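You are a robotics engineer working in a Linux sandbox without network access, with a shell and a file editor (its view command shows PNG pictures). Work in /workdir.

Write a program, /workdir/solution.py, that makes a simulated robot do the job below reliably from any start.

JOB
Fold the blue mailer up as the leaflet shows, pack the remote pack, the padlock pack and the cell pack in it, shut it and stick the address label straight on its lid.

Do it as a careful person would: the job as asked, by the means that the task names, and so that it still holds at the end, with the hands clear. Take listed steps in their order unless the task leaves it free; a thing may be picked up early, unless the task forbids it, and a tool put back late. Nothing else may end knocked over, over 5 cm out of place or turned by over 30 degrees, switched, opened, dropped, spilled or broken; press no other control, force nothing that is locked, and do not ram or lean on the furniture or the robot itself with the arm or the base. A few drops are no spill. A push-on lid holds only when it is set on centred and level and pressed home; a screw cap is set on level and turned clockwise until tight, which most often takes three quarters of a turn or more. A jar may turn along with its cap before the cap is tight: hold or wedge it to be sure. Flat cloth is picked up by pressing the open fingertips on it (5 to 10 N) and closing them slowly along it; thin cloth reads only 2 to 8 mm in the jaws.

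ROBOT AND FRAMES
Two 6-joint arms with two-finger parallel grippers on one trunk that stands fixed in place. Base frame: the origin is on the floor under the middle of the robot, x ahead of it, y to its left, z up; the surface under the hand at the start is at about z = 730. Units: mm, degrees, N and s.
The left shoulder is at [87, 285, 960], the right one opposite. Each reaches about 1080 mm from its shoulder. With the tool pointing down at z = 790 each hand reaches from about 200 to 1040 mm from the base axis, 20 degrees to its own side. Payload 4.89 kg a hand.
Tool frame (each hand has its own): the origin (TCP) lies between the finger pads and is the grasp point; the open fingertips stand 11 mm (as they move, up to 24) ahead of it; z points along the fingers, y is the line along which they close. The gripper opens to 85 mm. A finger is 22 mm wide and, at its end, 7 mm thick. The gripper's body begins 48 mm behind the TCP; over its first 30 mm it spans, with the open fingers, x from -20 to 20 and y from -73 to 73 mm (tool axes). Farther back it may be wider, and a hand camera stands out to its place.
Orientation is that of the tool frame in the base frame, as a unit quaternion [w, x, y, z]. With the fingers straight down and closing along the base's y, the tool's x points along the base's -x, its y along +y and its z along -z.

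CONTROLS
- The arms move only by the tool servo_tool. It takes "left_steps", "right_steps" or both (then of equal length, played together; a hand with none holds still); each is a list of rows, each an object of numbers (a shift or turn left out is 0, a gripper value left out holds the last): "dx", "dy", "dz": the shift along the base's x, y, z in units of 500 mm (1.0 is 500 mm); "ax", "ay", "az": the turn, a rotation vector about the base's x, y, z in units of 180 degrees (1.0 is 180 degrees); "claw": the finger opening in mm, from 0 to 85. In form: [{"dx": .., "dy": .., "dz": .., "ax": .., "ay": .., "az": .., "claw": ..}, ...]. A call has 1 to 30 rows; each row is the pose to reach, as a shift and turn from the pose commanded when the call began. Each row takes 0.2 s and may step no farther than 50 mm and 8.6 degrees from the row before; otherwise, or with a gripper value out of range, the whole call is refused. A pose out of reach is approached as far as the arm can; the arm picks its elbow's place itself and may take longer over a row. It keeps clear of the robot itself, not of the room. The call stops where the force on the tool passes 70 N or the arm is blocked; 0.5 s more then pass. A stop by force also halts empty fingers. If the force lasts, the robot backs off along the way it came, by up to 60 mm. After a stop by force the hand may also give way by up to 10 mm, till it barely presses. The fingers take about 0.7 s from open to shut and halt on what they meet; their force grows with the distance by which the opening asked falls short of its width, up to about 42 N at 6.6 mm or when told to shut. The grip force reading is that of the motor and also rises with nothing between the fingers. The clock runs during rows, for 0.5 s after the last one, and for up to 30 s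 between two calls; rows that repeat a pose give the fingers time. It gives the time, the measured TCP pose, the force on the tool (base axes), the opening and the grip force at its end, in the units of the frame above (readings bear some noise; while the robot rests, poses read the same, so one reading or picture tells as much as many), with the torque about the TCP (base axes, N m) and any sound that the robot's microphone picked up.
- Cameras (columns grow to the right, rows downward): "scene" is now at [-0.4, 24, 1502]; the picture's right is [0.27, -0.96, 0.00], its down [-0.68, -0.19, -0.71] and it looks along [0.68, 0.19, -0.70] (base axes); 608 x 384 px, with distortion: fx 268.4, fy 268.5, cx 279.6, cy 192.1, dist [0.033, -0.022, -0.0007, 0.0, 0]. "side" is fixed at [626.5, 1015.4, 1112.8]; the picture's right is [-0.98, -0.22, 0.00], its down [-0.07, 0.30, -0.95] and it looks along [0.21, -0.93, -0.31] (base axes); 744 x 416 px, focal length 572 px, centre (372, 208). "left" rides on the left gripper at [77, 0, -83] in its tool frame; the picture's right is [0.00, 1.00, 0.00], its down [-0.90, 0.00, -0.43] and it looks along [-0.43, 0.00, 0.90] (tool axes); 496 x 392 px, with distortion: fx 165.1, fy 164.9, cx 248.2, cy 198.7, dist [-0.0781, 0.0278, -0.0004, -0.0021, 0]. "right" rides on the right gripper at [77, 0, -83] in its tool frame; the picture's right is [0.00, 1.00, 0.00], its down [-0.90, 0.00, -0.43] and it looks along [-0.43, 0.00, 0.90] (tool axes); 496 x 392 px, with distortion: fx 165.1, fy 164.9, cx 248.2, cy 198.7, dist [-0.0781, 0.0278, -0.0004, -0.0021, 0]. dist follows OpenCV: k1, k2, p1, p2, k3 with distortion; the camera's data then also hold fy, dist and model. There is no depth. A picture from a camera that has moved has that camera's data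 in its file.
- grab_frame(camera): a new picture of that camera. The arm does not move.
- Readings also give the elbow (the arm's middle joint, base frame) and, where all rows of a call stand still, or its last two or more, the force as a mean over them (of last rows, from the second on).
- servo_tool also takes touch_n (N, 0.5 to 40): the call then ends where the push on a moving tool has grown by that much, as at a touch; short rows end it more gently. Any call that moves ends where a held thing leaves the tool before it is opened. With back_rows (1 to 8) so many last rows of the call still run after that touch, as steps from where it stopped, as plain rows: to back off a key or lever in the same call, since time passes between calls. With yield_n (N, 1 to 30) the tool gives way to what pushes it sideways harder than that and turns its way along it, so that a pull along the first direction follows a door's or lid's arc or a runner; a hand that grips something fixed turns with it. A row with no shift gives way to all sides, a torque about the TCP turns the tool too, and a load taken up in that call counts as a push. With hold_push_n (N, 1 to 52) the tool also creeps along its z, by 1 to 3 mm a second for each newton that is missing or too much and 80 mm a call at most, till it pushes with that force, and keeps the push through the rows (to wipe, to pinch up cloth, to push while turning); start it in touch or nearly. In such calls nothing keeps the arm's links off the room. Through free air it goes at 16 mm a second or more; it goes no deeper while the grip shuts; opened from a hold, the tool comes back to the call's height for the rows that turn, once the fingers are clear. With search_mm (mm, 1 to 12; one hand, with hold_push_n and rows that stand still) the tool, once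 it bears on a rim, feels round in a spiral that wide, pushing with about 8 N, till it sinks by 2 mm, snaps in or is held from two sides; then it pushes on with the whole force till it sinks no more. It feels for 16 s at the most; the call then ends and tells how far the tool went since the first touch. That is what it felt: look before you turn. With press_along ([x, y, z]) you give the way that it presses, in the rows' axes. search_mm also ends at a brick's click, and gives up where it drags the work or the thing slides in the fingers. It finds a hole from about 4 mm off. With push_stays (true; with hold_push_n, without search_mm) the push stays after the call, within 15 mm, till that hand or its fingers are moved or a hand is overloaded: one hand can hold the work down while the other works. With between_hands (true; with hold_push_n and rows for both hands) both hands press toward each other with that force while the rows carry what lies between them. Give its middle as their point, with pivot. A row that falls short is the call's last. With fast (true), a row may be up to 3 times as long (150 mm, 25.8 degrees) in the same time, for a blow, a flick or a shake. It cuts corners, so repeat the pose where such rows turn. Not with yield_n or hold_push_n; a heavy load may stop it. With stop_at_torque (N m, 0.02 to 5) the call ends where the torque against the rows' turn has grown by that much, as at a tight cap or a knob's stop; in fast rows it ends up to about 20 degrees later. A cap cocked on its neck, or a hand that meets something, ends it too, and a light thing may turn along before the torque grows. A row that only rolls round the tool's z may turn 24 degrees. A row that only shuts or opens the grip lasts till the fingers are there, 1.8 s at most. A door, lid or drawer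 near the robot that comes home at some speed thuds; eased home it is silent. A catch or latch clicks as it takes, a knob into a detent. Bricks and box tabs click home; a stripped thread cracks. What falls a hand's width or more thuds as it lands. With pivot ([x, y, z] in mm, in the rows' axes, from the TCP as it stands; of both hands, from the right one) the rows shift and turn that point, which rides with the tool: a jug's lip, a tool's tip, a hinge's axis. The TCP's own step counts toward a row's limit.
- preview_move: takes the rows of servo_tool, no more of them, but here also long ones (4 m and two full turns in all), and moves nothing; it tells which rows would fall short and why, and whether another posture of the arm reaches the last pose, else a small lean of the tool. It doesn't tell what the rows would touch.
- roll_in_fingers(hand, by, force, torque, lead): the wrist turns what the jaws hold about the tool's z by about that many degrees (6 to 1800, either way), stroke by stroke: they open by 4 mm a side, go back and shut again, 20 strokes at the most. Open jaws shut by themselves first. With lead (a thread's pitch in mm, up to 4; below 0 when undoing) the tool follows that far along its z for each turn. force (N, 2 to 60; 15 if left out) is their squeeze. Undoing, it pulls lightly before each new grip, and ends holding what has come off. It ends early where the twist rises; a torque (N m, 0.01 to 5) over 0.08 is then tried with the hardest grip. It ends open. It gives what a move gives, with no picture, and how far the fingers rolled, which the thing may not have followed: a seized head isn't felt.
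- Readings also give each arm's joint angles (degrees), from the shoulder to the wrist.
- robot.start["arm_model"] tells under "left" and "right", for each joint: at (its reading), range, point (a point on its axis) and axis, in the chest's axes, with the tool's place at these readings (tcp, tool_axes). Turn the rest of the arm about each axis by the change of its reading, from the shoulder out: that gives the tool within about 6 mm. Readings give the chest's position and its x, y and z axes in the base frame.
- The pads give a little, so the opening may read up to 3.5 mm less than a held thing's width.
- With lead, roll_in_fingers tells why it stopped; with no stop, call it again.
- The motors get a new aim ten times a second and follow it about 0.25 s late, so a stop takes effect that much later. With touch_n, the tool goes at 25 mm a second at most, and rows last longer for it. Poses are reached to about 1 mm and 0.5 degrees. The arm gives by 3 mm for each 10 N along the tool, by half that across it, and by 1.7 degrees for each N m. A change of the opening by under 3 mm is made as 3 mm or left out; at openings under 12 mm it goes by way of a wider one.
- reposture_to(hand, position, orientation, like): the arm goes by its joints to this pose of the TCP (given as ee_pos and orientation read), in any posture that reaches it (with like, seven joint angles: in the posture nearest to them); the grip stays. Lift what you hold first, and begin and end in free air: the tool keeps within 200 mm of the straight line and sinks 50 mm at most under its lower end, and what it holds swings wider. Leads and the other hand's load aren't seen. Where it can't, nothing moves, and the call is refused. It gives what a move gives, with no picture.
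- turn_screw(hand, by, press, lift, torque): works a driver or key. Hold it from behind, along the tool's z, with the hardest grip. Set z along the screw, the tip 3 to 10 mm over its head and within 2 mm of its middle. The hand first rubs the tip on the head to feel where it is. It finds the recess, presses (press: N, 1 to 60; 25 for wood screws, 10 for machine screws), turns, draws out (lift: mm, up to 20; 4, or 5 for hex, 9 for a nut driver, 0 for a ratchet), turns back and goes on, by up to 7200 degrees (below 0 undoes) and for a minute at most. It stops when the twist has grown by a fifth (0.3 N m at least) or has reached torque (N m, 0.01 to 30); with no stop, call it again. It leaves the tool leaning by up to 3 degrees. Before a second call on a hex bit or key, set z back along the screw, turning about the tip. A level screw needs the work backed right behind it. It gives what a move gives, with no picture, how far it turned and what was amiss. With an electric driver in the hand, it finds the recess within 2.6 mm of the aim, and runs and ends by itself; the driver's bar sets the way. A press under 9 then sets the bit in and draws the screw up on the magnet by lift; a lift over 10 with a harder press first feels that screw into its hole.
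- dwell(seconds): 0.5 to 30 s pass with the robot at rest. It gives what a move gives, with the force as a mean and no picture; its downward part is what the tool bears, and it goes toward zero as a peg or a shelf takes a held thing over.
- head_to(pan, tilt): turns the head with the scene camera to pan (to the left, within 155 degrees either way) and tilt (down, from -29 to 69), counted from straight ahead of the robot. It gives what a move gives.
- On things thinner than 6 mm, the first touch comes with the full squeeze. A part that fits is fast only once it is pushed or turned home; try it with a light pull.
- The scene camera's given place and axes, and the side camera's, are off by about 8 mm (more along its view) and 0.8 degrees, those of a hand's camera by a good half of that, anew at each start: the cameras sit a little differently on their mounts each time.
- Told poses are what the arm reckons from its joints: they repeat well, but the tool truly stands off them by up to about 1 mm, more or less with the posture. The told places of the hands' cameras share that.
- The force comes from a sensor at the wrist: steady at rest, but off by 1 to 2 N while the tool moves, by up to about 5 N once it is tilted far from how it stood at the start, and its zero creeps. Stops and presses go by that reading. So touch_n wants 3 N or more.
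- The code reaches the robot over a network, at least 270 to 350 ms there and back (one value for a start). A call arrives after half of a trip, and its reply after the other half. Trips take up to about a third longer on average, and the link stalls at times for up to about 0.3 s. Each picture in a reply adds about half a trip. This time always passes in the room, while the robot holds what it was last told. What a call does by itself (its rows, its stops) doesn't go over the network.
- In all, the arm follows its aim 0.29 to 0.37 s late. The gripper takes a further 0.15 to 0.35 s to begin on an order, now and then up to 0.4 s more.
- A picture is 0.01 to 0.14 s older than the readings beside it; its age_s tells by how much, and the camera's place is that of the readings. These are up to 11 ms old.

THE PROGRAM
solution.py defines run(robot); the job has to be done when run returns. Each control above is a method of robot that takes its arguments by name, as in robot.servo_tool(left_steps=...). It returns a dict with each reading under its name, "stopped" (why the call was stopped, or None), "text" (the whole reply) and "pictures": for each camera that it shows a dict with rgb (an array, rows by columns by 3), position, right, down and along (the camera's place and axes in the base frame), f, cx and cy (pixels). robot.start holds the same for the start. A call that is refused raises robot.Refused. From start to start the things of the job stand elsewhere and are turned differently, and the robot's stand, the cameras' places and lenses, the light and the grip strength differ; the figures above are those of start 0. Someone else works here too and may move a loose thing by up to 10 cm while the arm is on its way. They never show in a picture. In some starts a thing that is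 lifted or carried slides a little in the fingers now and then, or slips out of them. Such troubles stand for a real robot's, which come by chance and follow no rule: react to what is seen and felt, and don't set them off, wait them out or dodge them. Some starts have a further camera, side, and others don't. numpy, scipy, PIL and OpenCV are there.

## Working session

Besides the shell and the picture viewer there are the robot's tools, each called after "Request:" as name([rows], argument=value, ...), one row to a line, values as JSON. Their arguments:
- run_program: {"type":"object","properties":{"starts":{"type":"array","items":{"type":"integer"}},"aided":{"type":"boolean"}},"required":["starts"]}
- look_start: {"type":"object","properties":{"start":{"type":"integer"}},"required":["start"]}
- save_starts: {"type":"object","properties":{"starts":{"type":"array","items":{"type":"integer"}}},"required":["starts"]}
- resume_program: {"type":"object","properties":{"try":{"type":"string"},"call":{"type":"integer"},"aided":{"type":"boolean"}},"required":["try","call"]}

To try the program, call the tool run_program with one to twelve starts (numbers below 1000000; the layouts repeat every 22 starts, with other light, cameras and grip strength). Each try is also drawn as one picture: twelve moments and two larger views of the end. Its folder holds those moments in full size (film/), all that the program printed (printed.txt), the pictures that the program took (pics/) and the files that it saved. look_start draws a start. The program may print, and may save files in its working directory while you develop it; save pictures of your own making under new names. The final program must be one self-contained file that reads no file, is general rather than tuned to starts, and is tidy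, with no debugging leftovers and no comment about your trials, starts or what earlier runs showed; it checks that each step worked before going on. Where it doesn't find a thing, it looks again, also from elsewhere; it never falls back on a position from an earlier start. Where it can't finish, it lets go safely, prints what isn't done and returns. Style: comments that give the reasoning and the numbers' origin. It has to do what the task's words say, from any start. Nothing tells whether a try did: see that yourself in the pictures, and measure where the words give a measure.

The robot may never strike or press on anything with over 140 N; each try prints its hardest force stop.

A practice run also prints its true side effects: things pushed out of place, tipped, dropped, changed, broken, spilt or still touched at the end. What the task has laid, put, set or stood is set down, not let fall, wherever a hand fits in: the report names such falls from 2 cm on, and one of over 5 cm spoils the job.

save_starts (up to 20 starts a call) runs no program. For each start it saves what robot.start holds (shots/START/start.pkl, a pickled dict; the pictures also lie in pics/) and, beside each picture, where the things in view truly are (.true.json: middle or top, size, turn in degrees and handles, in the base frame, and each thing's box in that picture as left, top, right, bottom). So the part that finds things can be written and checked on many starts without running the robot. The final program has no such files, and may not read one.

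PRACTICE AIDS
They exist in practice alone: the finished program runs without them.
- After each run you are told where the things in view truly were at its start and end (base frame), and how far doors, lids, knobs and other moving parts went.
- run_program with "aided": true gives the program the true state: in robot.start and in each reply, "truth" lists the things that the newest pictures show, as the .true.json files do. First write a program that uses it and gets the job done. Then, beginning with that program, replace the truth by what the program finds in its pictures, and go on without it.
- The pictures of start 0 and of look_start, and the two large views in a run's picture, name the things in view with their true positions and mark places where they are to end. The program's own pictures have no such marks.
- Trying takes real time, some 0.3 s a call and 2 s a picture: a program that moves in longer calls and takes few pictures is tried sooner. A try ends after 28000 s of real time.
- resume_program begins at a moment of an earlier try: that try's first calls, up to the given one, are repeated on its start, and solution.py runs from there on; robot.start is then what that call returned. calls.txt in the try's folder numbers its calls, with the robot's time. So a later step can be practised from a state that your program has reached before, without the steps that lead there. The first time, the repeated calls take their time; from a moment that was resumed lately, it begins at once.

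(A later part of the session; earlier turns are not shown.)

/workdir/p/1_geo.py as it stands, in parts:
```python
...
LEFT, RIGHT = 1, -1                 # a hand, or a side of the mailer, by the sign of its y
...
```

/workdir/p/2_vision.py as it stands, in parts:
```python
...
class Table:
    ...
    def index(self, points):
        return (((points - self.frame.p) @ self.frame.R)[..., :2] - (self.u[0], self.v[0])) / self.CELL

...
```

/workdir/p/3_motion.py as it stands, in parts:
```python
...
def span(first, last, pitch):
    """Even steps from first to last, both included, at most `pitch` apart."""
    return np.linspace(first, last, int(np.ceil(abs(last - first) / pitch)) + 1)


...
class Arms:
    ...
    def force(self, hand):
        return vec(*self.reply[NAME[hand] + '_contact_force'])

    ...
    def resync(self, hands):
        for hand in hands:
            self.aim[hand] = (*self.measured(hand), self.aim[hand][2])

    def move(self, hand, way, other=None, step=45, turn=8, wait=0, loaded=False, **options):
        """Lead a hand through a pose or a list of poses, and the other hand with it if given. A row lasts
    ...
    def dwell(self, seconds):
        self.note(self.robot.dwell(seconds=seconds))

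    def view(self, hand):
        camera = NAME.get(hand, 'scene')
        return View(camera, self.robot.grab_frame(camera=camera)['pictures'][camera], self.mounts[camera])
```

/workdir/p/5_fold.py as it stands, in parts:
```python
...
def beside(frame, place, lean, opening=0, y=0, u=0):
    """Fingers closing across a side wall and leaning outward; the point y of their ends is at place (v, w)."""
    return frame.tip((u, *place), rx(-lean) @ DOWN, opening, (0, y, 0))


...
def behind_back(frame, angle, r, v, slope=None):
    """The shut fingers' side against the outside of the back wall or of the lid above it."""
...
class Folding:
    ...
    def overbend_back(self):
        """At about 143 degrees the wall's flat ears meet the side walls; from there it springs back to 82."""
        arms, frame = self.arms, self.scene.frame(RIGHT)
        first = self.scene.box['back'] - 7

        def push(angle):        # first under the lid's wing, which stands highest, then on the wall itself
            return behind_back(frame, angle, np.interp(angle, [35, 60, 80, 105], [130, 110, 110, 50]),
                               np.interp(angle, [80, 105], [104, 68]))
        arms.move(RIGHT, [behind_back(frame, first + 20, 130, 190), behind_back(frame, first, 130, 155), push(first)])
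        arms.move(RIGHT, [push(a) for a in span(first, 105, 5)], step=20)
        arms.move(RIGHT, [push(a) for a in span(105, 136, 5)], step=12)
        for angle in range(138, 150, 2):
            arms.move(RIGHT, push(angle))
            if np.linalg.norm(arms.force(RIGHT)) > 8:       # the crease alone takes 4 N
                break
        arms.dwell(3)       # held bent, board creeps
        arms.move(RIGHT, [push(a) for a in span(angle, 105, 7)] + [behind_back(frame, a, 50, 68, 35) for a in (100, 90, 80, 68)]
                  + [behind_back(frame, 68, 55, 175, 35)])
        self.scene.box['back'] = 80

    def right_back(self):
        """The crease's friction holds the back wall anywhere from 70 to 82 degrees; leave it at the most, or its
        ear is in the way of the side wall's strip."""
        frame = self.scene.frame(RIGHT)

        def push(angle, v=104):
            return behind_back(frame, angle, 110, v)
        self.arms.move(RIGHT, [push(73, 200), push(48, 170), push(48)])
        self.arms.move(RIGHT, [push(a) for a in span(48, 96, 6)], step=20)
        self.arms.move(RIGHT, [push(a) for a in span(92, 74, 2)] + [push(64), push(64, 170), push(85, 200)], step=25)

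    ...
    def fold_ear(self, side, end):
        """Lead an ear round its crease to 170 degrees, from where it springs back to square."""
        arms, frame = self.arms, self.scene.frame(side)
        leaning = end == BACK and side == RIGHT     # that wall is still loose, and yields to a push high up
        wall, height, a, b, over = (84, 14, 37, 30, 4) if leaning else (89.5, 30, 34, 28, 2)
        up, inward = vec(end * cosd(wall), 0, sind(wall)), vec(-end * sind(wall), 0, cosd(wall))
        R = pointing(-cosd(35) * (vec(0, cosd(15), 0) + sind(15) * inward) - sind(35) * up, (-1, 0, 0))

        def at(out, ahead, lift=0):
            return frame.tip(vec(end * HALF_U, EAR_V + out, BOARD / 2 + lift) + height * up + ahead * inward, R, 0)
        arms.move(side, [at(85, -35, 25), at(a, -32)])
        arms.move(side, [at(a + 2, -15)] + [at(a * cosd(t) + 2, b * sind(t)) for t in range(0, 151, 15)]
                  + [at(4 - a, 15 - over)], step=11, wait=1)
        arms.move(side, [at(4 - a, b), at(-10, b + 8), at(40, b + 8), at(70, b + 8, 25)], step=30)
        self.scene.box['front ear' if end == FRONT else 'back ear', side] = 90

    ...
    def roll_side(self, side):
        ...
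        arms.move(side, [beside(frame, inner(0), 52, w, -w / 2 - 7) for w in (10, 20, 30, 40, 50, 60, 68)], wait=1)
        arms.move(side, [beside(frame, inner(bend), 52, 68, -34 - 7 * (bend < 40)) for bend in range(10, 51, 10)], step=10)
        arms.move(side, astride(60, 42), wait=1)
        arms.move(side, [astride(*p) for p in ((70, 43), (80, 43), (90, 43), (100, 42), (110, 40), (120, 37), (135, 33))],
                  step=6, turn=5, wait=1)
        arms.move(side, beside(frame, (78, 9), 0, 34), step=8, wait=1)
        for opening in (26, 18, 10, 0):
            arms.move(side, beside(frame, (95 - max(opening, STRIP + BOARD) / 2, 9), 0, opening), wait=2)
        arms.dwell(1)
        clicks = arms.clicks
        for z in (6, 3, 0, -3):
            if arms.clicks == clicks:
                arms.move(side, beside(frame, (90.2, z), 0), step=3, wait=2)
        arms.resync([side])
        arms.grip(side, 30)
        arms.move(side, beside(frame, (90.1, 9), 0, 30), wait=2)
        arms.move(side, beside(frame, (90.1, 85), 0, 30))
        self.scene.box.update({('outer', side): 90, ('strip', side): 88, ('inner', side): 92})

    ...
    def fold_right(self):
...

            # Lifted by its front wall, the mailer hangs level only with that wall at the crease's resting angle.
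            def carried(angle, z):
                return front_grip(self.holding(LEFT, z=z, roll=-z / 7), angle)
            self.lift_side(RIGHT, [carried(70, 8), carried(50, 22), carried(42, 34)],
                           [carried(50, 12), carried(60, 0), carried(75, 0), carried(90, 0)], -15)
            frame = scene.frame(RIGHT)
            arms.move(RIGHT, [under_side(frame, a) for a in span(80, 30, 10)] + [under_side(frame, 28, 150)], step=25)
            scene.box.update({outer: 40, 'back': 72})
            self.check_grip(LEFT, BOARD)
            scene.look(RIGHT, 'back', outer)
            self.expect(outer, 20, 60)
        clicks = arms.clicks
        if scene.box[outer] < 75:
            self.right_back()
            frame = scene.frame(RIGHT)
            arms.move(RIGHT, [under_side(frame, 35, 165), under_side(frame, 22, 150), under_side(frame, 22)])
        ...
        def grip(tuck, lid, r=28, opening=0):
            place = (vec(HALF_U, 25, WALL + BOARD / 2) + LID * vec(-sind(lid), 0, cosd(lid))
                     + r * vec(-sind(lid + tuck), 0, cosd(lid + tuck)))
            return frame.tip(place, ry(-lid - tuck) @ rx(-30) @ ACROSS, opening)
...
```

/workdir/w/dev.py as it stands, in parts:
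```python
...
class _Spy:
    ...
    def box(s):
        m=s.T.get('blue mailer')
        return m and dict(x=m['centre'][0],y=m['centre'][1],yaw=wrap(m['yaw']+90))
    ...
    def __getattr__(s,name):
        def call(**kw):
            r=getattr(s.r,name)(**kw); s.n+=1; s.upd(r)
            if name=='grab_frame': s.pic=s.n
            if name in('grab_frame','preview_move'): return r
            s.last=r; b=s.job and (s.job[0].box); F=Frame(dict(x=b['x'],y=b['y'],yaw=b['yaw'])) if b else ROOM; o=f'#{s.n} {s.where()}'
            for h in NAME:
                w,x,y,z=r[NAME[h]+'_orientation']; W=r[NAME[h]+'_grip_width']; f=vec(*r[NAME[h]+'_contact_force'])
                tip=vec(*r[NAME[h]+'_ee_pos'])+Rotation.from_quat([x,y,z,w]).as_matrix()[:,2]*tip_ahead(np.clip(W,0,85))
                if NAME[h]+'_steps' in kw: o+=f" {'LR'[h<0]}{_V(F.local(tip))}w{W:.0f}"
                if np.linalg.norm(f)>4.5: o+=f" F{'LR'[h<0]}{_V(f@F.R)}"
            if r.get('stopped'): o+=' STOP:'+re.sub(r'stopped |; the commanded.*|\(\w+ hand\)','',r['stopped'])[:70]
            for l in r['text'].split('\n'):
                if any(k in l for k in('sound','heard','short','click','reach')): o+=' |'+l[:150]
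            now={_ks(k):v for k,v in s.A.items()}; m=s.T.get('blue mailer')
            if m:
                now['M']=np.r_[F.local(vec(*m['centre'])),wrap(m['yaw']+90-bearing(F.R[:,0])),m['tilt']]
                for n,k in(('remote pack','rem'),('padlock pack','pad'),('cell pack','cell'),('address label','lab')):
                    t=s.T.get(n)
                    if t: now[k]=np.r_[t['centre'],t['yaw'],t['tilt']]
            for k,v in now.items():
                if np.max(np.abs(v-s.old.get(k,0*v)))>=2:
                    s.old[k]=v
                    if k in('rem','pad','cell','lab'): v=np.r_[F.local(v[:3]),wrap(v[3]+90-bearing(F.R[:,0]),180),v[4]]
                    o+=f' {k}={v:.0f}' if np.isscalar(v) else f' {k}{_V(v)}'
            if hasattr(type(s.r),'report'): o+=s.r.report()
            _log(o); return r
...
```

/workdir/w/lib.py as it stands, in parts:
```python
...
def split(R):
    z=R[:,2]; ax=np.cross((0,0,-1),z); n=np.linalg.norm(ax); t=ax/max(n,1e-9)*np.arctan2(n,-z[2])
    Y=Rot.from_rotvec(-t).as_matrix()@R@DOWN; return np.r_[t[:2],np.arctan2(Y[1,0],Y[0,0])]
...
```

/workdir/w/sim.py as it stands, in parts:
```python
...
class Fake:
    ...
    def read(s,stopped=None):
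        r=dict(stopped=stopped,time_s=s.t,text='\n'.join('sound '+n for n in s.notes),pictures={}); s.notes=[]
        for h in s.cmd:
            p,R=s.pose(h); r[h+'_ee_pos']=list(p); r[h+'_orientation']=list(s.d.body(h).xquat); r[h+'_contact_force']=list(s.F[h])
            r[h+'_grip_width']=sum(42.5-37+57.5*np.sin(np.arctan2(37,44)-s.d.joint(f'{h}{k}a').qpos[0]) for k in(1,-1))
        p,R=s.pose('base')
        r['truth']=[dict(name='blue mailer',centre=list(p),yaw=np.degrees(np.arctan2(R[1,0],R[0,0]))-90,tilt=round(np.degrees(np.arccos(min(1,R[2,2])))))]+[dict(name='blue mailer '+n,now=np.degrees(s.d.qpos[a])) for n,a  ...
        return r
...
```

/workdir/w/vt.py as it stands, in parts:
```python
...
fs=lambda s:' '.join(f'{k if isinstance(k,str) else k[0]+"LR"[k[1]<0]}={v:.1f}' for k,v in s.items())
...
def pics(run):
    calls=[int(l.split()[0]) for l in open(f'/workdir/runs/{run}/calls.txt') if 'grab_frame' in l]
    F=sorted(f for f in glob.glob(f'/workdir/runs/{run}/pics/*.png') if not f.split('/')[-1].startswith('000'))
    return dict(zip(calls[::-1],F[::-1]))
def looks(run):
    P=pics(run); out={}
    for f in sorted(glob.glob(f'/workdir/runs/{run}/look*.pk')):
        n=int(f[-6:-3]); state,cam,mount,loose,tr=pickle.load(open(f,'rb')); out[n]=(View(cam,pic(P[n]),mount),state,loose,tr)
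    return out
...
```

```bash
cd /workdir; for r in 032_start0 033_start1 033_start5 033_start14 033_start13 033_start10 033_start8; do echo -n "$r: "; grep -E "overbend_back1[25]" runs/$r/log.txt | head -9 | sed -E 's/^#[0-9]+ overbend_back1//; s/ FL\([^)]*\)//; s/ M\([^)]*\)//; s/R\(([-0-9]*),[^)]*\)w0/u\1/; s/front=[0-9]+//' | tr '\n' ';' | cut -c1-330; grep -A1 overbend_back16 runs/$r/log.txt | grep -o 'back=[0-9]*' | head -2 | tr '\n' ' '; echo; done; ls runs/023_start2 runs/024_start2; cat runs/023_start2/printed.txt | cut -c1-150 | tail -40
```

```text
032_start0: 2 u22 back=134;2 u20;2 u19 Rbe=-3 back=137;2 u18 FR(2,-1,5) Rbe=-5;2 u16 FR(3,1,5) Rbe=-8 back=140;2 u15 FR(3,0,5) Rbe=-11;5 FR(1,0,5) Rbe=-13 back=142;
back=83 
033_start1: 2 u21 back=135;2 u20 FR(4,-4,2) ;2 u19 FR(4,-3,3) back=138 Rbe=-3;2 u18 FR(6,-3,3) Rbe=-6;2 u16 FR(6,-2,4) back=141 Rbe=-8;2 u15 FR(7,-2,4) Rbe=-11;5 FR(6,-2,4) back=143 Rbe=-14;
back=82 
033_start5: 2 u21 FR(6,-2,0);2 u20 FR(5,-2,2)  back=136;2 u19 FR(6,-3,2) Rbe=-4;2 u18 FR(6,-3,2) back=139 Rbe=-6;2 u17 FR(6,-3,3) Rbe=-8;2 u15 FR(8,-3,4) back=142 Rbe=-11;5 FR(7,-3,3) Rbe=-13;
back=82 
033_start14: 2 u22;2 u21 FR(5,-1,1) back=136;2 u19 FR(5,0,1) Rbe=-3;2 u17 FR(5,0,2) back=139 Rbe=-5;2 u16 FR(6,0,3) Rbe=-8;2 u15 FR(7,-2,4) back=142 Rbe=-11;5 FR(6,-2,3) Rbe=-14;
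back=82 
033_start13: 2 u21 back=134;2 u20 FR(5,1,3);2 u19 FR(5,1,4)  back=137 Rbe=-2;2 u17 FR(6,1,5) Rbe=-5;2 u16 FR(7,1,6) back=140 Rbe=-7;5 FR(6,1,4) Rbe=-10;
back=81 
033_start10: 2 u22;2 u20 FR(4,-2,4) back=136;2 u19 FR(5,-2,4) Rbe=-3;2 u17 FR(7,-1,4) back=139 Rbe=-6;2 u16 FR(5,-3,6) Rbe=-8;5 FR(4,-3,5);
back=81 
033_start8: 2 u22 back=134;2 u20 ;2 u19 back=137 Rbe=-3;2 u17 Rbe=-5;2 u16 FR(4,0,4) back=140 Rbe=-7;2 u15 FR(4,1,5) Rbe=-10;5 FR(3,0,4) back=142 Rbe=-13;
back=82 
runs/023_start2:
calls.txt
film
film.png
log.txt
pics
printed.txt
solution.py
text.txt

runs/024_start2:
calls.txt
film
film.png
log.txt
pics
printed.txt
solution.py
text.txt
```

```bash
cd /workdir; python - <<'E'
s=open('w/dev.py').read()
s=s.replace("if np.max(np.abs(v-s.old.get(k,0*v)))>=2:","if np.max(np.abs(v-s.old.get(k,0*v)))>=(.3 if k in FINE else 2):")
s=s.replace("o+=f' {k}={v:.0f}' if np.isscalar(v)","o+=f' {k}={v:.{int(k in FINE)}f}' if np.isscalar(v)")
s=s.replace("_SH={","FINE=()\n_SH={")
open('w/dev.py','w').write(s)
s=open('p/5_fold.py').read()
s=s.replace("""        arms.dwell(1)
        clicks = arms.clicks
        for z in (6, 3, 0, -3):
            if arms.clicks == clicks:
                arms.move(side, beside(frame, (90.2, z), 0), step=3, wait=2)
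        arms.resync([side])
        arms.grip(side, 30)
""","""        arms.dwell(2)
""")
open('p/5_fold.py','w').write(s)
E
cat > w/x.py <<'E'
RESUME=('/workdir/runs/033_start8/state3.pk',3); CALL=85; FINE=('back',)
def CUSTOM(scene,folding,packing,labelling):
    arms=scene.arms
    scene.box.update(SPY.box()); folding.held=dict(scene.home)
    arms.aim[LEFT]=(*arms.aim[LEFT][:2],0); arms.aim[RIGHT]=(*arms.aim[RIGHT][:2],0)
    frame=scene.frame(RIGHT)
    def push(angle):
        return behind_back(frame, angle, 50, 68)
    def rest(angle):
        arms.move(RIGHT, [push(a) for a in span(angle, 105, 7)] + [behind_back(frame, a, 50, 68, 35) for a in (100,95, 90, 85,80,75,70, 68)])
        arms.view(RIGHT)
        for t in (.5,5,15): arms.dwell(t); arms.view(RIGHT)
        arms.move(RIGHT, [behind_back(frame, a, 50, 68, 35) for a in (80,90,100)]+[push(a) for a in span(105, 136, 5)],step=20)
    for limit,hold in ((14,3),(25,3),(25,30)):
        for angle in range(140, 180, 3):
            arms.move(RIGHT, push(angle)); arms.view(RIGHT)
            if np.linalg.norm(arms.force(RIGHT)) > limit: break
        arms.dwell(hold); arms.view(RIGHT); rest(angle)
E
python - <<'E'
s=open('/workdir/w/dev.py').read()
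print('truth' in s)
E
sed -i 's/; arms.view(RIGHT)//; /^        arms.view(RIGHT)$/d' w/x.py; w/build dev "$(cat w/x.py)"
```

```text
True
```

Request:
resume_program(try="033_start8", call=85, aided=true)

```text
start 8: the program ran to its end; ended at 349 s after 54 calls; force stops 0; side effects: order box front is still touched; order box back is still touched; picture: runs/035_start8/film.png
truly, at the start (base frame, mm): blue mailer middle [745.0, 193.0, 731.0], turned -78.0 degrees; remote pack middle [668.0, -13.0, 739.0], turned -169.0 degrees; blue mailer inside top [749.0, 193.0, 733.0], turned -78.0 degrees; padlock pack middle [923.0, -51.0, 738.0], turned -127.0 degrees; cell pack middle [787.0, -80.0, 738.0], turned 26.0 degrees; address label middle [851.0, 433.0, 806.0], turned -94.0 degrees; blue mailer left front ear middle [643.0, 286.0, 731.0], turned to -0.0 degrees (shut 90.0, open 0.0); blue mailer left wall top middle [713.0, 349.0, 731.0], turned to -0.0 degrees (shut 90.0, open 0.0); blue mailer left outer wall middle [720.0, 315.0, 731.0], turned to -0.0 degrees (shut 90.0, open 0.0); blue mailer left inner wall middle [706.0, 382.0, 731.0], turned to -0.0 degrees (shut 90.0, open 0.0); blue mailer front wall middle [664.0, 176.0, 731.0], turned to 0.0 degrees (shut 90.0, open 0.0); blue mailer left back ear middle [802.0, 319.0, 731.0], turned to 0.0 degrees (shut 90.0, open 0.0); green lead middle [727.0, -170.0, 734.0]; black lead middle [726.0, -275.0, 734.0]; blue mailer back wall middle [827.0, 209.0, 731.0], turned to -0.0 degrees (shut 90.0, open 0.0); blue mailer right front ear middle [688.0, 66.0, 731.0], turned to -0.0 degrees (shut 90.0, open 0.0)
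truly, at the end (base frame, mm): blue mailer middle [691.0, 215.0, 732.0], turned -91.0 degrees; remote pack middle [633.0, -225.0, 739.0], turned -180.0 degrees; blue mailer inside top [695.0, 215.0, 733.0], turned -91.0 degrees; padlock pack middle [923.0, -51.0, 738.0], turned -127.0 degrees; cell pack middle [629.0, -133.0, 738.0], turned 0.0 degrees; address label middle [851.0, 433.0, 806.0], turned -94.0 degrees; blue mailer right back ear middle [728.0, 105.0, 761.0], turned to -30.1 degrees (shut 90.0, open 0.0); blue mailer front wall middle [611.0, 216.0, 745.0], turned to 24.2 degrees (shut 90.0, open 0.0); blue mailer right lid wing middle [661.0, 110.0, 811.0], turned to 1.4 degrees (shut 90.0, open 0.0); blue mailer right outer wall middle [689.0, 90.0, 732.0], turned to 0.4 degrees (shut 90.0, open 0.0); blue mailer left front ear middle [614.0, 328.0, 745.0], turned to 0.0 degrees (shut 90.0, open 0.0); blue mailer back wall middle [720.0, 214.0, 754.0], turned to 135.2 degrees (shut 90.0, open 0.0); blue mailer right wall top middle [689.0, 55.0, 732.0], turned to 0.1 degrees (shut 90.0, open 0.0); blue mailer lid middle [662.0, 215.0, 811.0], turned to 0.9 degrees (shut 90.0, open 0.0); blue mailer left lid wing middle [664.0, 320.0, 811.0], turned to 0.0 degrees (shut 90.0, open 0.0); blue mailer right front ear middle [611.0, 103.0, 745.0], turned to 0.0 degrees (shut 90.0, open 0.0)
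truly, parts that move: blue mailer left front ear turns from 90 (shut) to 0 (open) degrees: -0 at the start, -0 to -0 on the way, 0 at the end; blue mailer left wall top turns from 90 (shut) to 0 (open) degrees: -0 at the start, -0 to 0.1 on the way, 0.1 at the end; blue mailer left outer wall turns from 90 (shut) to 0 (open) degrees: -0 at the start, -0 to 0.3 on the way, 0.1 at the end; blue mailer left inner wall turns from 90 (shut) to 0 (open) degrees: -0 at the start, -0 to -0 on the way, -0 at the end; blue mailer front wall turns from 90 (shut) to 0 (open) degrees: 0 at the start, 0 to 25.5 on the way, 24.2 at the end; blue mailer left back ear turns from 90 (shut) to 0 (open) degrees: 0 at the start, 0 to 0 on the way, 0 at the end; blue mailer back wall turns from 90 (shut) to 0 (open) degrees: -0 at the start, -0 to 157 on the way, 135.2 at the end; blue mailer right front ear turns from 90 (shut) to 0 (open) degrees: -0 at the start, -0 to -0 on the way, 0 at the end
The mailer is folded, packed, shut and labelled.
```

```bash
cd /workdir; cat runs/035_start8/log.txt | w/fl | cut -c1-130
```

```text
#86  FL(-6,0,1) R(19,-68,41)w0 FR(3,0,4) front=25 back=136.9 M(-1,0,2,-1,0) rem(-58,-440,9,-90,0) pad(232,-266,8,-37,0) cell(-62,-
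#87  FL(-6,0,1) R(18,-69,40)w0 FR(3,0,5) back=139.0 Rbe=-5
#88  FL(-7,1,1) R(16,-68,38)w0 FR(6,0,5) back=141.1 Rbe=-9
#89  FL(-7,1,1) R(15,-68,37)w0 FR(6,0,6) back=143.0 Rbe=-13
#90  FL(-7,1,2) R(13,-69,36)w0 FR(6,-1,8) back=144.8 Rbe=-17
#91  FL(-8,1,2) R(12,-69,34)w0 FR(8,1,9) back=146.7 Rbe=-22
#92  FL(-8,1,2) R(11,-69,33)w0 FR(8,0,10) back=148.2 Rbe=-26
#93  FL(-8,1,2) R(10,-69,31)w0 FR(9,1,11) back=149.5 Rbe=-30
#94  FL(-8,1,2) FR(7,0,8) back=151.7 Rbe=-41 lid=-3
#95  R(82,-67,42)w0 back=89.5 Rbe=-19 lid=-0
#96 
#97 
#98  M(1,0,2,0,1)
#99  R(22,-67,44)w0 back=135.4 Rbe=-14
#100  R(18,-68,40)w0 back=139.8
#101  R(16,-67,39)w0 back=142.0 Rbe=-16
#102  R(14,-68,37)w0 back=144.0 Rbe=-19
#103  R(13,-68,36)w0 FR(2,1,4) back=145.8 Rbe=-23 M(-1,0,2,-1,0)
#104  FL(-5,0,1) R(11,-68,34)w0 FR(4,1,6) back=147.6 Rbe=-27
#105  FL(-6,0,1) R(10,-68,33)w0 FR(5,2,7) back=149.1 Rbe=-31
#106  FL(-6,0,1) R(9,-68,32)w0 FR(5,0,8) back=150.2 Rbe=-35
#107  FL(-6,0,0) R(8,-68,31)w0 FR(6,0,10) back=151.5 Rbe=-40 lid=-3
#108  FL(-6,0,1) R(7,-67,29)w0 FR(6,0,11) back=152.9 Rbe=-45
#109  FL(-6,0,1) R(7,-68,28)w0 FR(6,0,13) back=154.2 Rbe=-49 lid=-6
#110  FL(-6,0,1) R(6,-68,27)w0 FR(6,0,15) back=155.7 Rbe=-55 tuck=-2
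#111  FL(-6,0,0) R(6,-68,27)w0 FR(5,0,20) lid=-8
#112  FL(-6,0,0) R(6,-68,27)w0 FR(7,2,23) back=156.3
#113  FL(-6,0,0) R(6,-68,26)w0 FR(7,0,27)
#114  FL(-6,0,1) FR(7,-1,27) back=156.7
#115  R(84,-68,45)w0 FR(-1,0,5) back=79.4 Rbe=-33 lid=2
#116  FR(-1,0,5)
#117  FR(-1,0,4)
#118 
#119  R(22,-67,43)w0 back=135.2 Rbe=-30
#120  R(18,-67,40)w0 back=140.0
#121  R(16,-67,38)w0 back=142.4
#122  R(13,-67,36)w0 back=145.7
#123  R(12,-68,34)w0 back=147.5
#124  R(11,-68,33)w0 back=149.1 Rbe=-34
#125  FL(-5,0,0) R(9,-68,31)w0 FR(3,1,6) back=150.7 Rbe=-39 lid=-1
#126  FL(-5,-1,0) R(8,-68,30)w0 FR(4,2,6) back=151.9 Rbe=-44
#127  FL(-5,0,0) R(8,-68,29)w0 FR(4,0,7) back=153.2 Rbe=-48 lid=-5
#128  FL(-5,0,0) R(7,-68,28)w0 FR(4,0,9) back=154.2 Rbe=-51
#129  FL(-5,0,1) R(6,-68,27)w0 FR(6,0,12) back=155.6 Rbe=-56 lid=-8
#130  FL(-5,0,0) R(6,-68,27)w0 FR(6,1,15)
#131  FL(-6,0,0) R(6,-68,27)w0 FR(8,2,18) back=156.1
#132  FL(-5,0,0) R(6,-68,26)w0 FR(8,0,22) back=156.5
#133  FL(-6,0,0) R(6,-68,26)w0 FR(7,0,26)
#134  FL(-6,0,0) FR(6,1,26) back=157.0
#135  R(83,-68,44)w0 FR(-3,0,5) back=79.7 Rbe=-36 lid=2
#136  FR(-3,0,5)
#137  FR(-3,0,5)
#138  FR(-2,0,5)
#139  R(22,-67,43)w0 back=135.2 Rbe=-30
== end call 139 t=349
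```

```bash
cd /workdir
python - <<'E'
s=open('p/5_fold.py').read()
a=s.index("        for angle in range(138, 150, 2):"); b=s.index("        arms.dwell(3)       # held bent")
s=s[:a]+"""        for angle in (146, 152, 155, 158):      # the arm gives by the last 8 degrees
            arms.move(RIGHT, push(angle), step=3)
            if np.linalg.norm(arms.force(RIGHT)) > 20:      # 150 degrees take 14 N
                break
"""+s[b:]
s=s.replace('''"""At about 143 degrees the wall's flat ears meet the side walls; from there it springs back to 82."""''','''"""Bend the back wall to 150 degrees, from where it springs back to 87. The side walls fold its flat ears
        back on the way."""''')
s=s.replace("        self.scene.box['back'] = 80\n","        self.scene.box.update({'back': 85, ('back ear', LEFT): -16, ('back ear', RIGHT): -16})\n")
s=s.replace("anywhere from 70 to 82 degrees; leave it at the most, or its\n        ear is in the way of the side wall's strip.","anywhere from 75 to 87 degrees; leave it at the most, as\n        under 83 its ear is in the way of the side wall's strip.")
s=s.replace("span(48, 96, 6)], step=20)","span(48, 98, 6)], step=20)").replace("span(92, 74, 2)","span(94, 76, 2)")
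s=s.replace("(84, 14, 37, 30, 4)","(86, 14, 37, 30, 4)").replace("scene.box.update({outer: 40, 'back': 72})","scene.box.update({outer: 40, 'back': 77})")
open('p/5_fold.py','w').write(s)
E
grep -E "look#|^==|EXC" runs/033_start1/log.txt | tail -22 | cut -c1-150; cat w/v4.py w/v8.py
```

```text
  look#1491 0.94 err(-0.6,-1.1,-0.6) front=48/48? back=75/78?
== 3 fold the right side after call 1491 t=802
  look#1493 0.93 err(-0.6,-1.2,-0.7) front=48/48? back=75/78? Ro=1/0?
  look#1498 0.69 err(-1.3,-1.3,0.3) back=73/76
  look#1506 0.76 err(-0.3,-1.0,0.0) back=68/71
  look#1513 0.74 err(-0.6,0.3,-0.3) back=68/71 Ro=40/84?
  look#1547 0.53 err(1.3,0.3,0.7) Ro=92/90
== 4 fold the left side after call 1547 t=930
  look#1549 0.54 err(6.4,0.4,2.0) Lo=-0/1?
  look#1554 0.49 err(7.8,1.1,2.7)
  look#1562 0.29 err(10.6,1.1,3.2)
  look#1564 0.38 err(9.6,0.0,2.8)
  look#1566 0.40 err(11.2,-0.6,3.1)
  look#1568 0.45 err(12.6,-0.4,3.4)
EXC Trouble('the left wall did not click home') @ latch:1129 < fold_left:1149
== 4 fold the left side after call 1598 t=1030
  look#1600 0.56 err(12.7,-0.7,0.5) Lo=35/35
EXC Trouble('the left wall did not click home') @ latch:1129 < fold_left:1149
== 4 fold the left side after call 1616 t=1070
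  look#1618 0.54 err(8.4,0.5,-0.0) Lo=37/35
EXC Trouble('the left wall did not click home') @ latch:1129 < fold_left:1149
== end call 1634 t=1109
exec(open('/workdir/w/vt.py').read())
I=[]; C={}
for a in sys.argv[1:]:
    r,n=a.split(':'); n=int(n); L=C.setdefault(r,None) or looks(r); C[r]=L
    v,st,loose,tr=L[n]
    if ('outer',LEFT) in st: st={**st,'back':90,'front':89.5}
    t={**st,**{k:x for k,x in tr.items() if k in loose or k in 'x y yaw'.split()}}
    g,sh=Scene.measure(st,v,blueness(v),loose)
    im=boxcrop(v,t,3,200,150); cv2.putText(im,a+' true',(5,20),0,.7,(0,255,0),2); I.append(im)
    rgb=v.rgb; v.rgb=np.repeat(np.clip(blueness(v),0,1)[...,None]*255,3,2); I.append(boxcrop(v,t,3,200,150,[(MAILER,g)])); v.rgb=rgb
sheet(I,2 if len(I)<5 else 4)
exec(open('/workdir/w/vt.py').read())
for r in sys.argv[1:]:
    tb=table_of(r)
    for n,(name,v,st,rad,tr) in sees(r).items():
        g,sure=tb.locate(*(PACKS.get(name) or (LABEL,'white')),[v],st,rad); print(n,name[:3],'%.2f (%.1f,%.1f,%.1f)'%(sure,g['x']-tr['x'],g['y']-tr['y'],wrap(g['yaw']-tr['yaw'],180)),end=' | ')
    print()
    for n,(v,st,loose,tr) in looks(r).items():
        if n>=240: st={**st,'back':90,'front':89.5}
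        if st.get('lid',0)>80: loose=(); st['lid']=91
        t=time.time(); g,sh=Scene.measure(st,v,blueness(v),loose)
        o=f"{n} {sh:.2f} ({g['x']-tr['x']:.1f},{g['y']-tr['y']:.1f},{g['yaw']-tr['yaw']:.1f})"+''.join(f" {k if isinstance(k,str) else k[0]}={g[k]:.0f}/{tr.get(k,-99):.0f}" for k in loose)
        bad=[Scene.measure({**st,'x':st['x']+a,'y':st['y']+b},v,blueness(v),())[1] for a,b in((0,40),(0,-40),(30,0),(0,90))]
        print(o,np.array(bad))
```

```bash
cd /workdir; python w/v4.py 033_start1:1549 033_start1:1562
```

```text
Traceback (most recent call last):
  File "/workdir/w/v4.py", line 4, in <module>
    r,n=a.split(':'); n=int(n); L=C.setdefault(r,None) or looks(r); C[r]=L
                                                          ~~~~~^^^
  File "<string>", line 39, in looks
KeyError: 442
```

View /workdir/w/m.jpg

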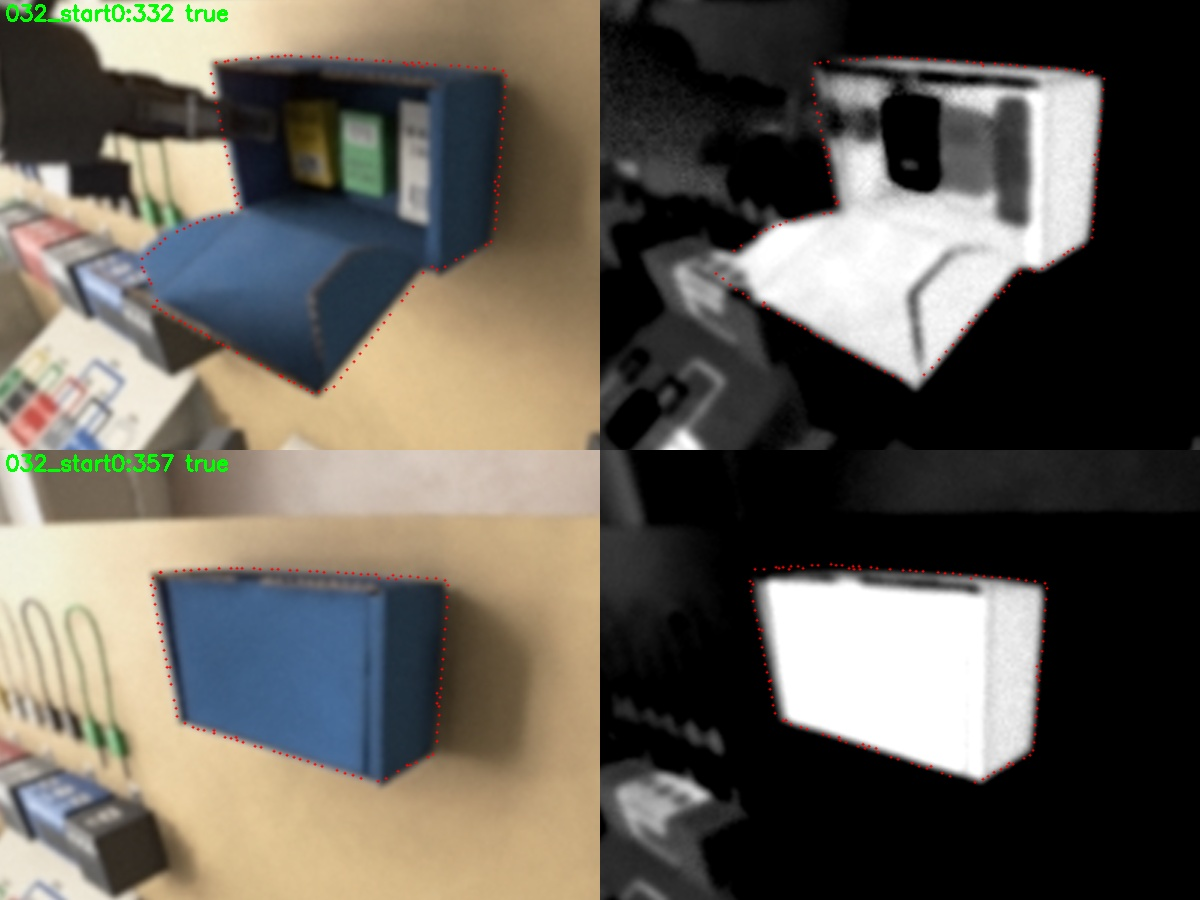

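```bash
cd /workdir; sed -i "s/n=int(f\[-6:-3\])/n=int(re.findall(r'(\\\\d+)\\\\.pk',f)[0])/g" w/vt.py; grep -c "re.findall" w/vt.py; python - <<'E'
exec(open('/workdir/w/vt.py').read())
L=looks('033_start1')
for n in (1547,1549,1562):
    v,st,loose,tr=L[n]; print(n,fs(st)); print('   ',fs(tr))
E
python w/v4.py 033_start1:1549 033_start1:1562
```

```text
2
1547 front=89.5 back=89.5 lid=4.8 x=730.4 y=220.3 yaw=-1.3 outerR=90.0 front earR=90.0 back earR=90.0 stripR=88.0 innerR=92.0
    x=731.0 y=225.0 yaw=0.0 front earL=0.0 front=89.8 innerR=97.5 front earR=89.5 outerL=1.4 stripL=0.6 innerL=0.4 back=90.4 back earR=89.5 lid=0.3 outerR=89.6 wingR=1.4 stripR=81.7 back earL=-0.9 wingL=0.0 tuck=0.1
1549 front=89.5 back=89.5 lid=4.8 x=732.3 y=225.3 yaw=0.7 outerR=90.0 front earR=90.0 back earR=90.0 stripR=88.0 innerR=92.0 outerL=0.0
    x=731.0 y=225.0 yaw=0.0 front earL=0.0 front=89.8 innerR=97.5 front earR=89.5 outerL=1.4 stripL=0.6 innerL=0.4 back=90.4 back earR=89.5 lid=0.3 outerR=89.6 wingR=1.4 stripR=81.7 back earL=-0.9 wingL=0.0 tuck=0.1
1562 front=89.5 back=89.5 lid=4.8 x=723.8 y=216.1 yaw=1.7 outerR=90.0 front earR=90.0 back earR=90.0 stripR=88.0 innerR=92.0 outerL=-0.1 back earL=90.0 front earL=90.0
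    x=715.0 y=215.0 yaw=-1.0 front earL=86.5 front=89.4 innerR=98.7 front earR=89.5 outerL=0.3 stripL=0.6 innerL=0.4 back=88.5 back earR=89.5 lid=0.2 outerR=89.7 wingR=1.4 stripR=81.7 back earL=92.4 wingL=0.0 tuck=0.1
```

View /workdir/w/m.jpg

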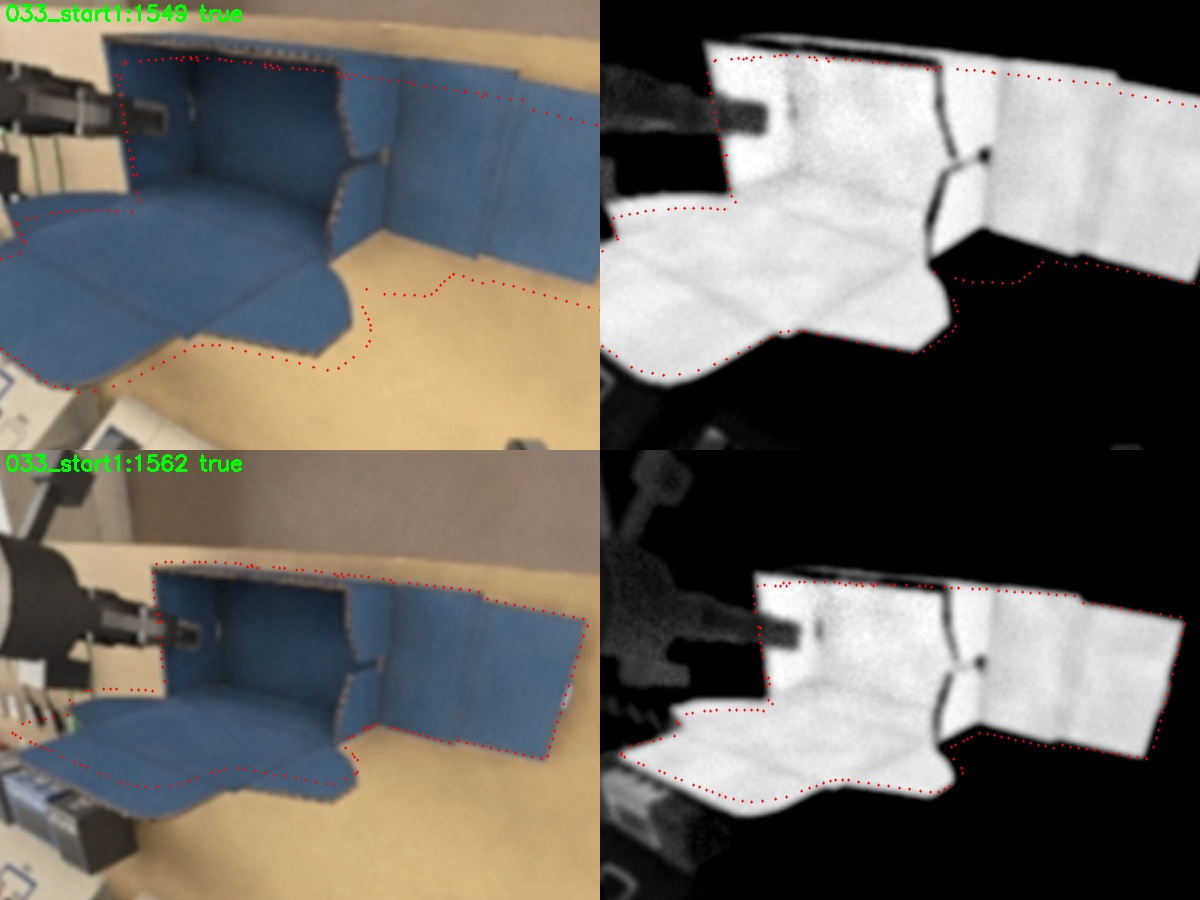

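```bash
cd /workdir; ls runs/033_start1/pics | sed -n '1,60p' | grep png | tr '\n' ' '; python - <<'E'
s=open('/workdir/w/vt.py').read()
s=s.replace("F=sorted(f for f in glob.glob(f'/workdir/runs/{run}/pics/*.png') if not f.split('/')[-1].startswith('000'))","F=sorted((f for f in glob.glob(f'/workdir/runs/{run}/pics/*.png') if not f.split('/')[-1].startswith('000')),key=lambda f:int(f.split('/')[-1].split('_')[0]))")
open('/workdir/w/vt.py','w').write(s)
E
echo; for r in 1 3 5 14 13 19; do echo "-- $r"; sed -n '/== 1 /,/== 2 /p' runs/033_start$r/log.txt | grep -E "^==|EXC|pick|set_down" | w/fl | cut -c1-170 | head -16; done
```

```text
000_left.png 000_right.png 000_scene.png 000_side.png 004_left.png 006_left.png 009_left.png 011_left.png 015_right.png 018_right.png 020_right.png 023_right.png 025_right.png 036_right.png 059_right.png 067_right.png 087_right.png 1493_left.png 1503_left.png 1514_left.png 1525_right.png 1539_right.png 1545_right.png 1547_right.png 1553_right.png 1561_right.png 1568_right.png 1604_right.png 1606_left.png 1611_left.png 
-- 1
== 1 clear the work place after call 20 t=37
#30 pick3 R(76,-328,75)w60
#31 pick4 R(84,-325,6)w60
#32 pick6 R(84,-325,7)w46
EXC Trouble('something slipped out of the right hand') @ move:651 < carry:1472 < park:1493 < make_room:1509
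== 1 clear the work place after call 40 t=71
#55 pick3 R(49,-381,76)w60
#56 pick4 R(54,-374,6)w60
#57 pick6 R(54,-374,7)w47
#60 set_down3 R(28,-434,6)w47 STOP:in row 4 : touch 
#61 set_down6 R(28,-435,7)w53 rem(29,-435,9,-77,0)
#62 set_down7 R(26,-434,36)w53
#71 pick3 R(224,-229,75)w53
#72 pick4 R(227,-221,6)w53
#73 pick6 R(227,-220,6)w40
#76 set_down3 R(45,-523,6)w40 STOP:in row 4 : touch 
-- 3
== 1 clear the work place after call 20 t=35
#29 pick3 R(-13,-256,76)w60
#30 pick4 R(-4,-255,6)w60
#31 pick6 R(-4,-255,7)w46
#34 set_down3 R(-29,-403,6)w46 STOP:in row 4 : touch 
#35 set_down6 R(-29,-403,8)w53
#36 set_down7 R(-29,-403,36)w53
#44 pick3 R(128,-206,75)w50
#45 pick4 R(137,-205,6)w50
#46 pick6 R(137,-205,7)w36
#49 set_down3 R(-54,-314,7)w36 STOP:in row 4 : touch 
#50 set_down6 R(-54,-314,8)w43
#51 set_down7 R(-54,-314,36)w43
EXC Trouble('there is no way to move the padlock pack aside') @ plan_parking:1424 < park:1488 < make_room:1509
== 1 clear the work place after call 363 t=213
#376 pick3 R(226,-211,75)w72
-- 5
== 1 clear the work place after call 20 t=37
#29 pick3 R(-94,-234,75)w60
#30 pick4 R(-90,-226,6)w60
#31 pick6 R(-91,-226,6)w46 rem(-90,-224,10,65,0)
#34 set_down3 R(-133,-391,5)w46 rem(-133,-390,9,81,0)
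#35 set_down6 R(-133,-391,5)w53
#36 set_down7 R(-134,-391,36)w53
#44 pick3 R(39,-281,75)w53
#45 pick4 R(47,-285,6)w53
#46 pick6 R(47,-286,7)w40
#49 set_down3 R(-149,-479,6)w40 STOP:in row 4 : touch 
#50 set_down6 R(-149,-479,7)w47
#51 set_down7 R(-150,-479,37)w47
#129 pick3 L(139,-237,76)w50
#130 pick4 L(143,-246,7)w50
#131 pick6 L(143,-245,6)w36
-- 14
== 1 clear the work place after call 20 t=37
#30 pick3 R(-72,-268,76)w60
#31 pick4 R(-64,-263,7)w60
#32 pick6 R(-65,-263,7)w46
#35 set_down3 R(-168,-382,6)w46 STOP:in row 4 : touch 
#36 set_down6 R(-168,-382,7)w53 rem(-167,-382,9,80,0)
#37 set_down7 R(-169,-382,36)w53
#47 pick3 L(153,-178,75)w50
#48 pick4 L(151,-187,6)w50
#49 pick6 L(151,-187,6)w36
#52 set_down3 L(-150,-255,6)w36 STOP:in row 4 : touch 
#53 set_down6 L(-150,-256,7)w43
#54 set_down7 L(-150,-256,36)w43
#68 pick3 L(154,-250,74)w54
#69 pick4 L(158,-269,9)w54
#70 pick6 L(158,-269,9)w40
-- 13
== 1 clear the work place after call 20 t=35
#30 pick3 R(-121,-277,76)w50
#31 pick4 R(-120,-286,7)w50
#32 pick6 R(-119,-285,7)w36
#35 set_down3 R(-196,-338,7)w36 STOP:in row 4 : touch 
#36 set_down6 R(-196,-338,8)w43
#37 set_down7 R(-197,-338,36)w43
#46 pick3 R(52,-250,75)w54
#47 pick4 R(60,-252,6)w54
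#48 pick6 R(61,-253,6)w39
#51 set_down3 R(-208,-415,6)w39 STOP:in row 4 : touch 
#52 set_down6 R(-208,-414,7)w47
#53 set_down7 R(-208,-414,36)w47
#146 pick3 L(147,-279,72)w85
#147 pick4 L(163,-300,10)w85
#148 pick6 L(163,-299,11)w76 rem(163,-300,11,36,0)
-- 19
== 1 clear the work place after call 20 t=38
#30 pick3 R(-104,-161,75)w54
#31 pick4 R(-94,-160,7)w54
#32 pick6 R(-94,-160,7)w40 pad(-89,-159,9,5,0)
#35 set_down3 R(-123,-348,6)w40 STOP:in row 4 : touch 
#36 set_down6 R(-123,-348,7)w47
#37 set_down7 R(-124,-348,36)w47
#46 pick3 R(-72,-276,75)w60
#47 pick4 R(-62,-276,6)w60
#48 pick6 R(-62,-277,6)w46
#51 set_down3 R(-127,-440,6)w46 STOP:in row 4 : touch 
#52 set_down6 R(-127,-439,8)w53
#53 set_down7 R(-127,-441,36)w53
== 2 raise the back and front walls after call 58 t=101
```

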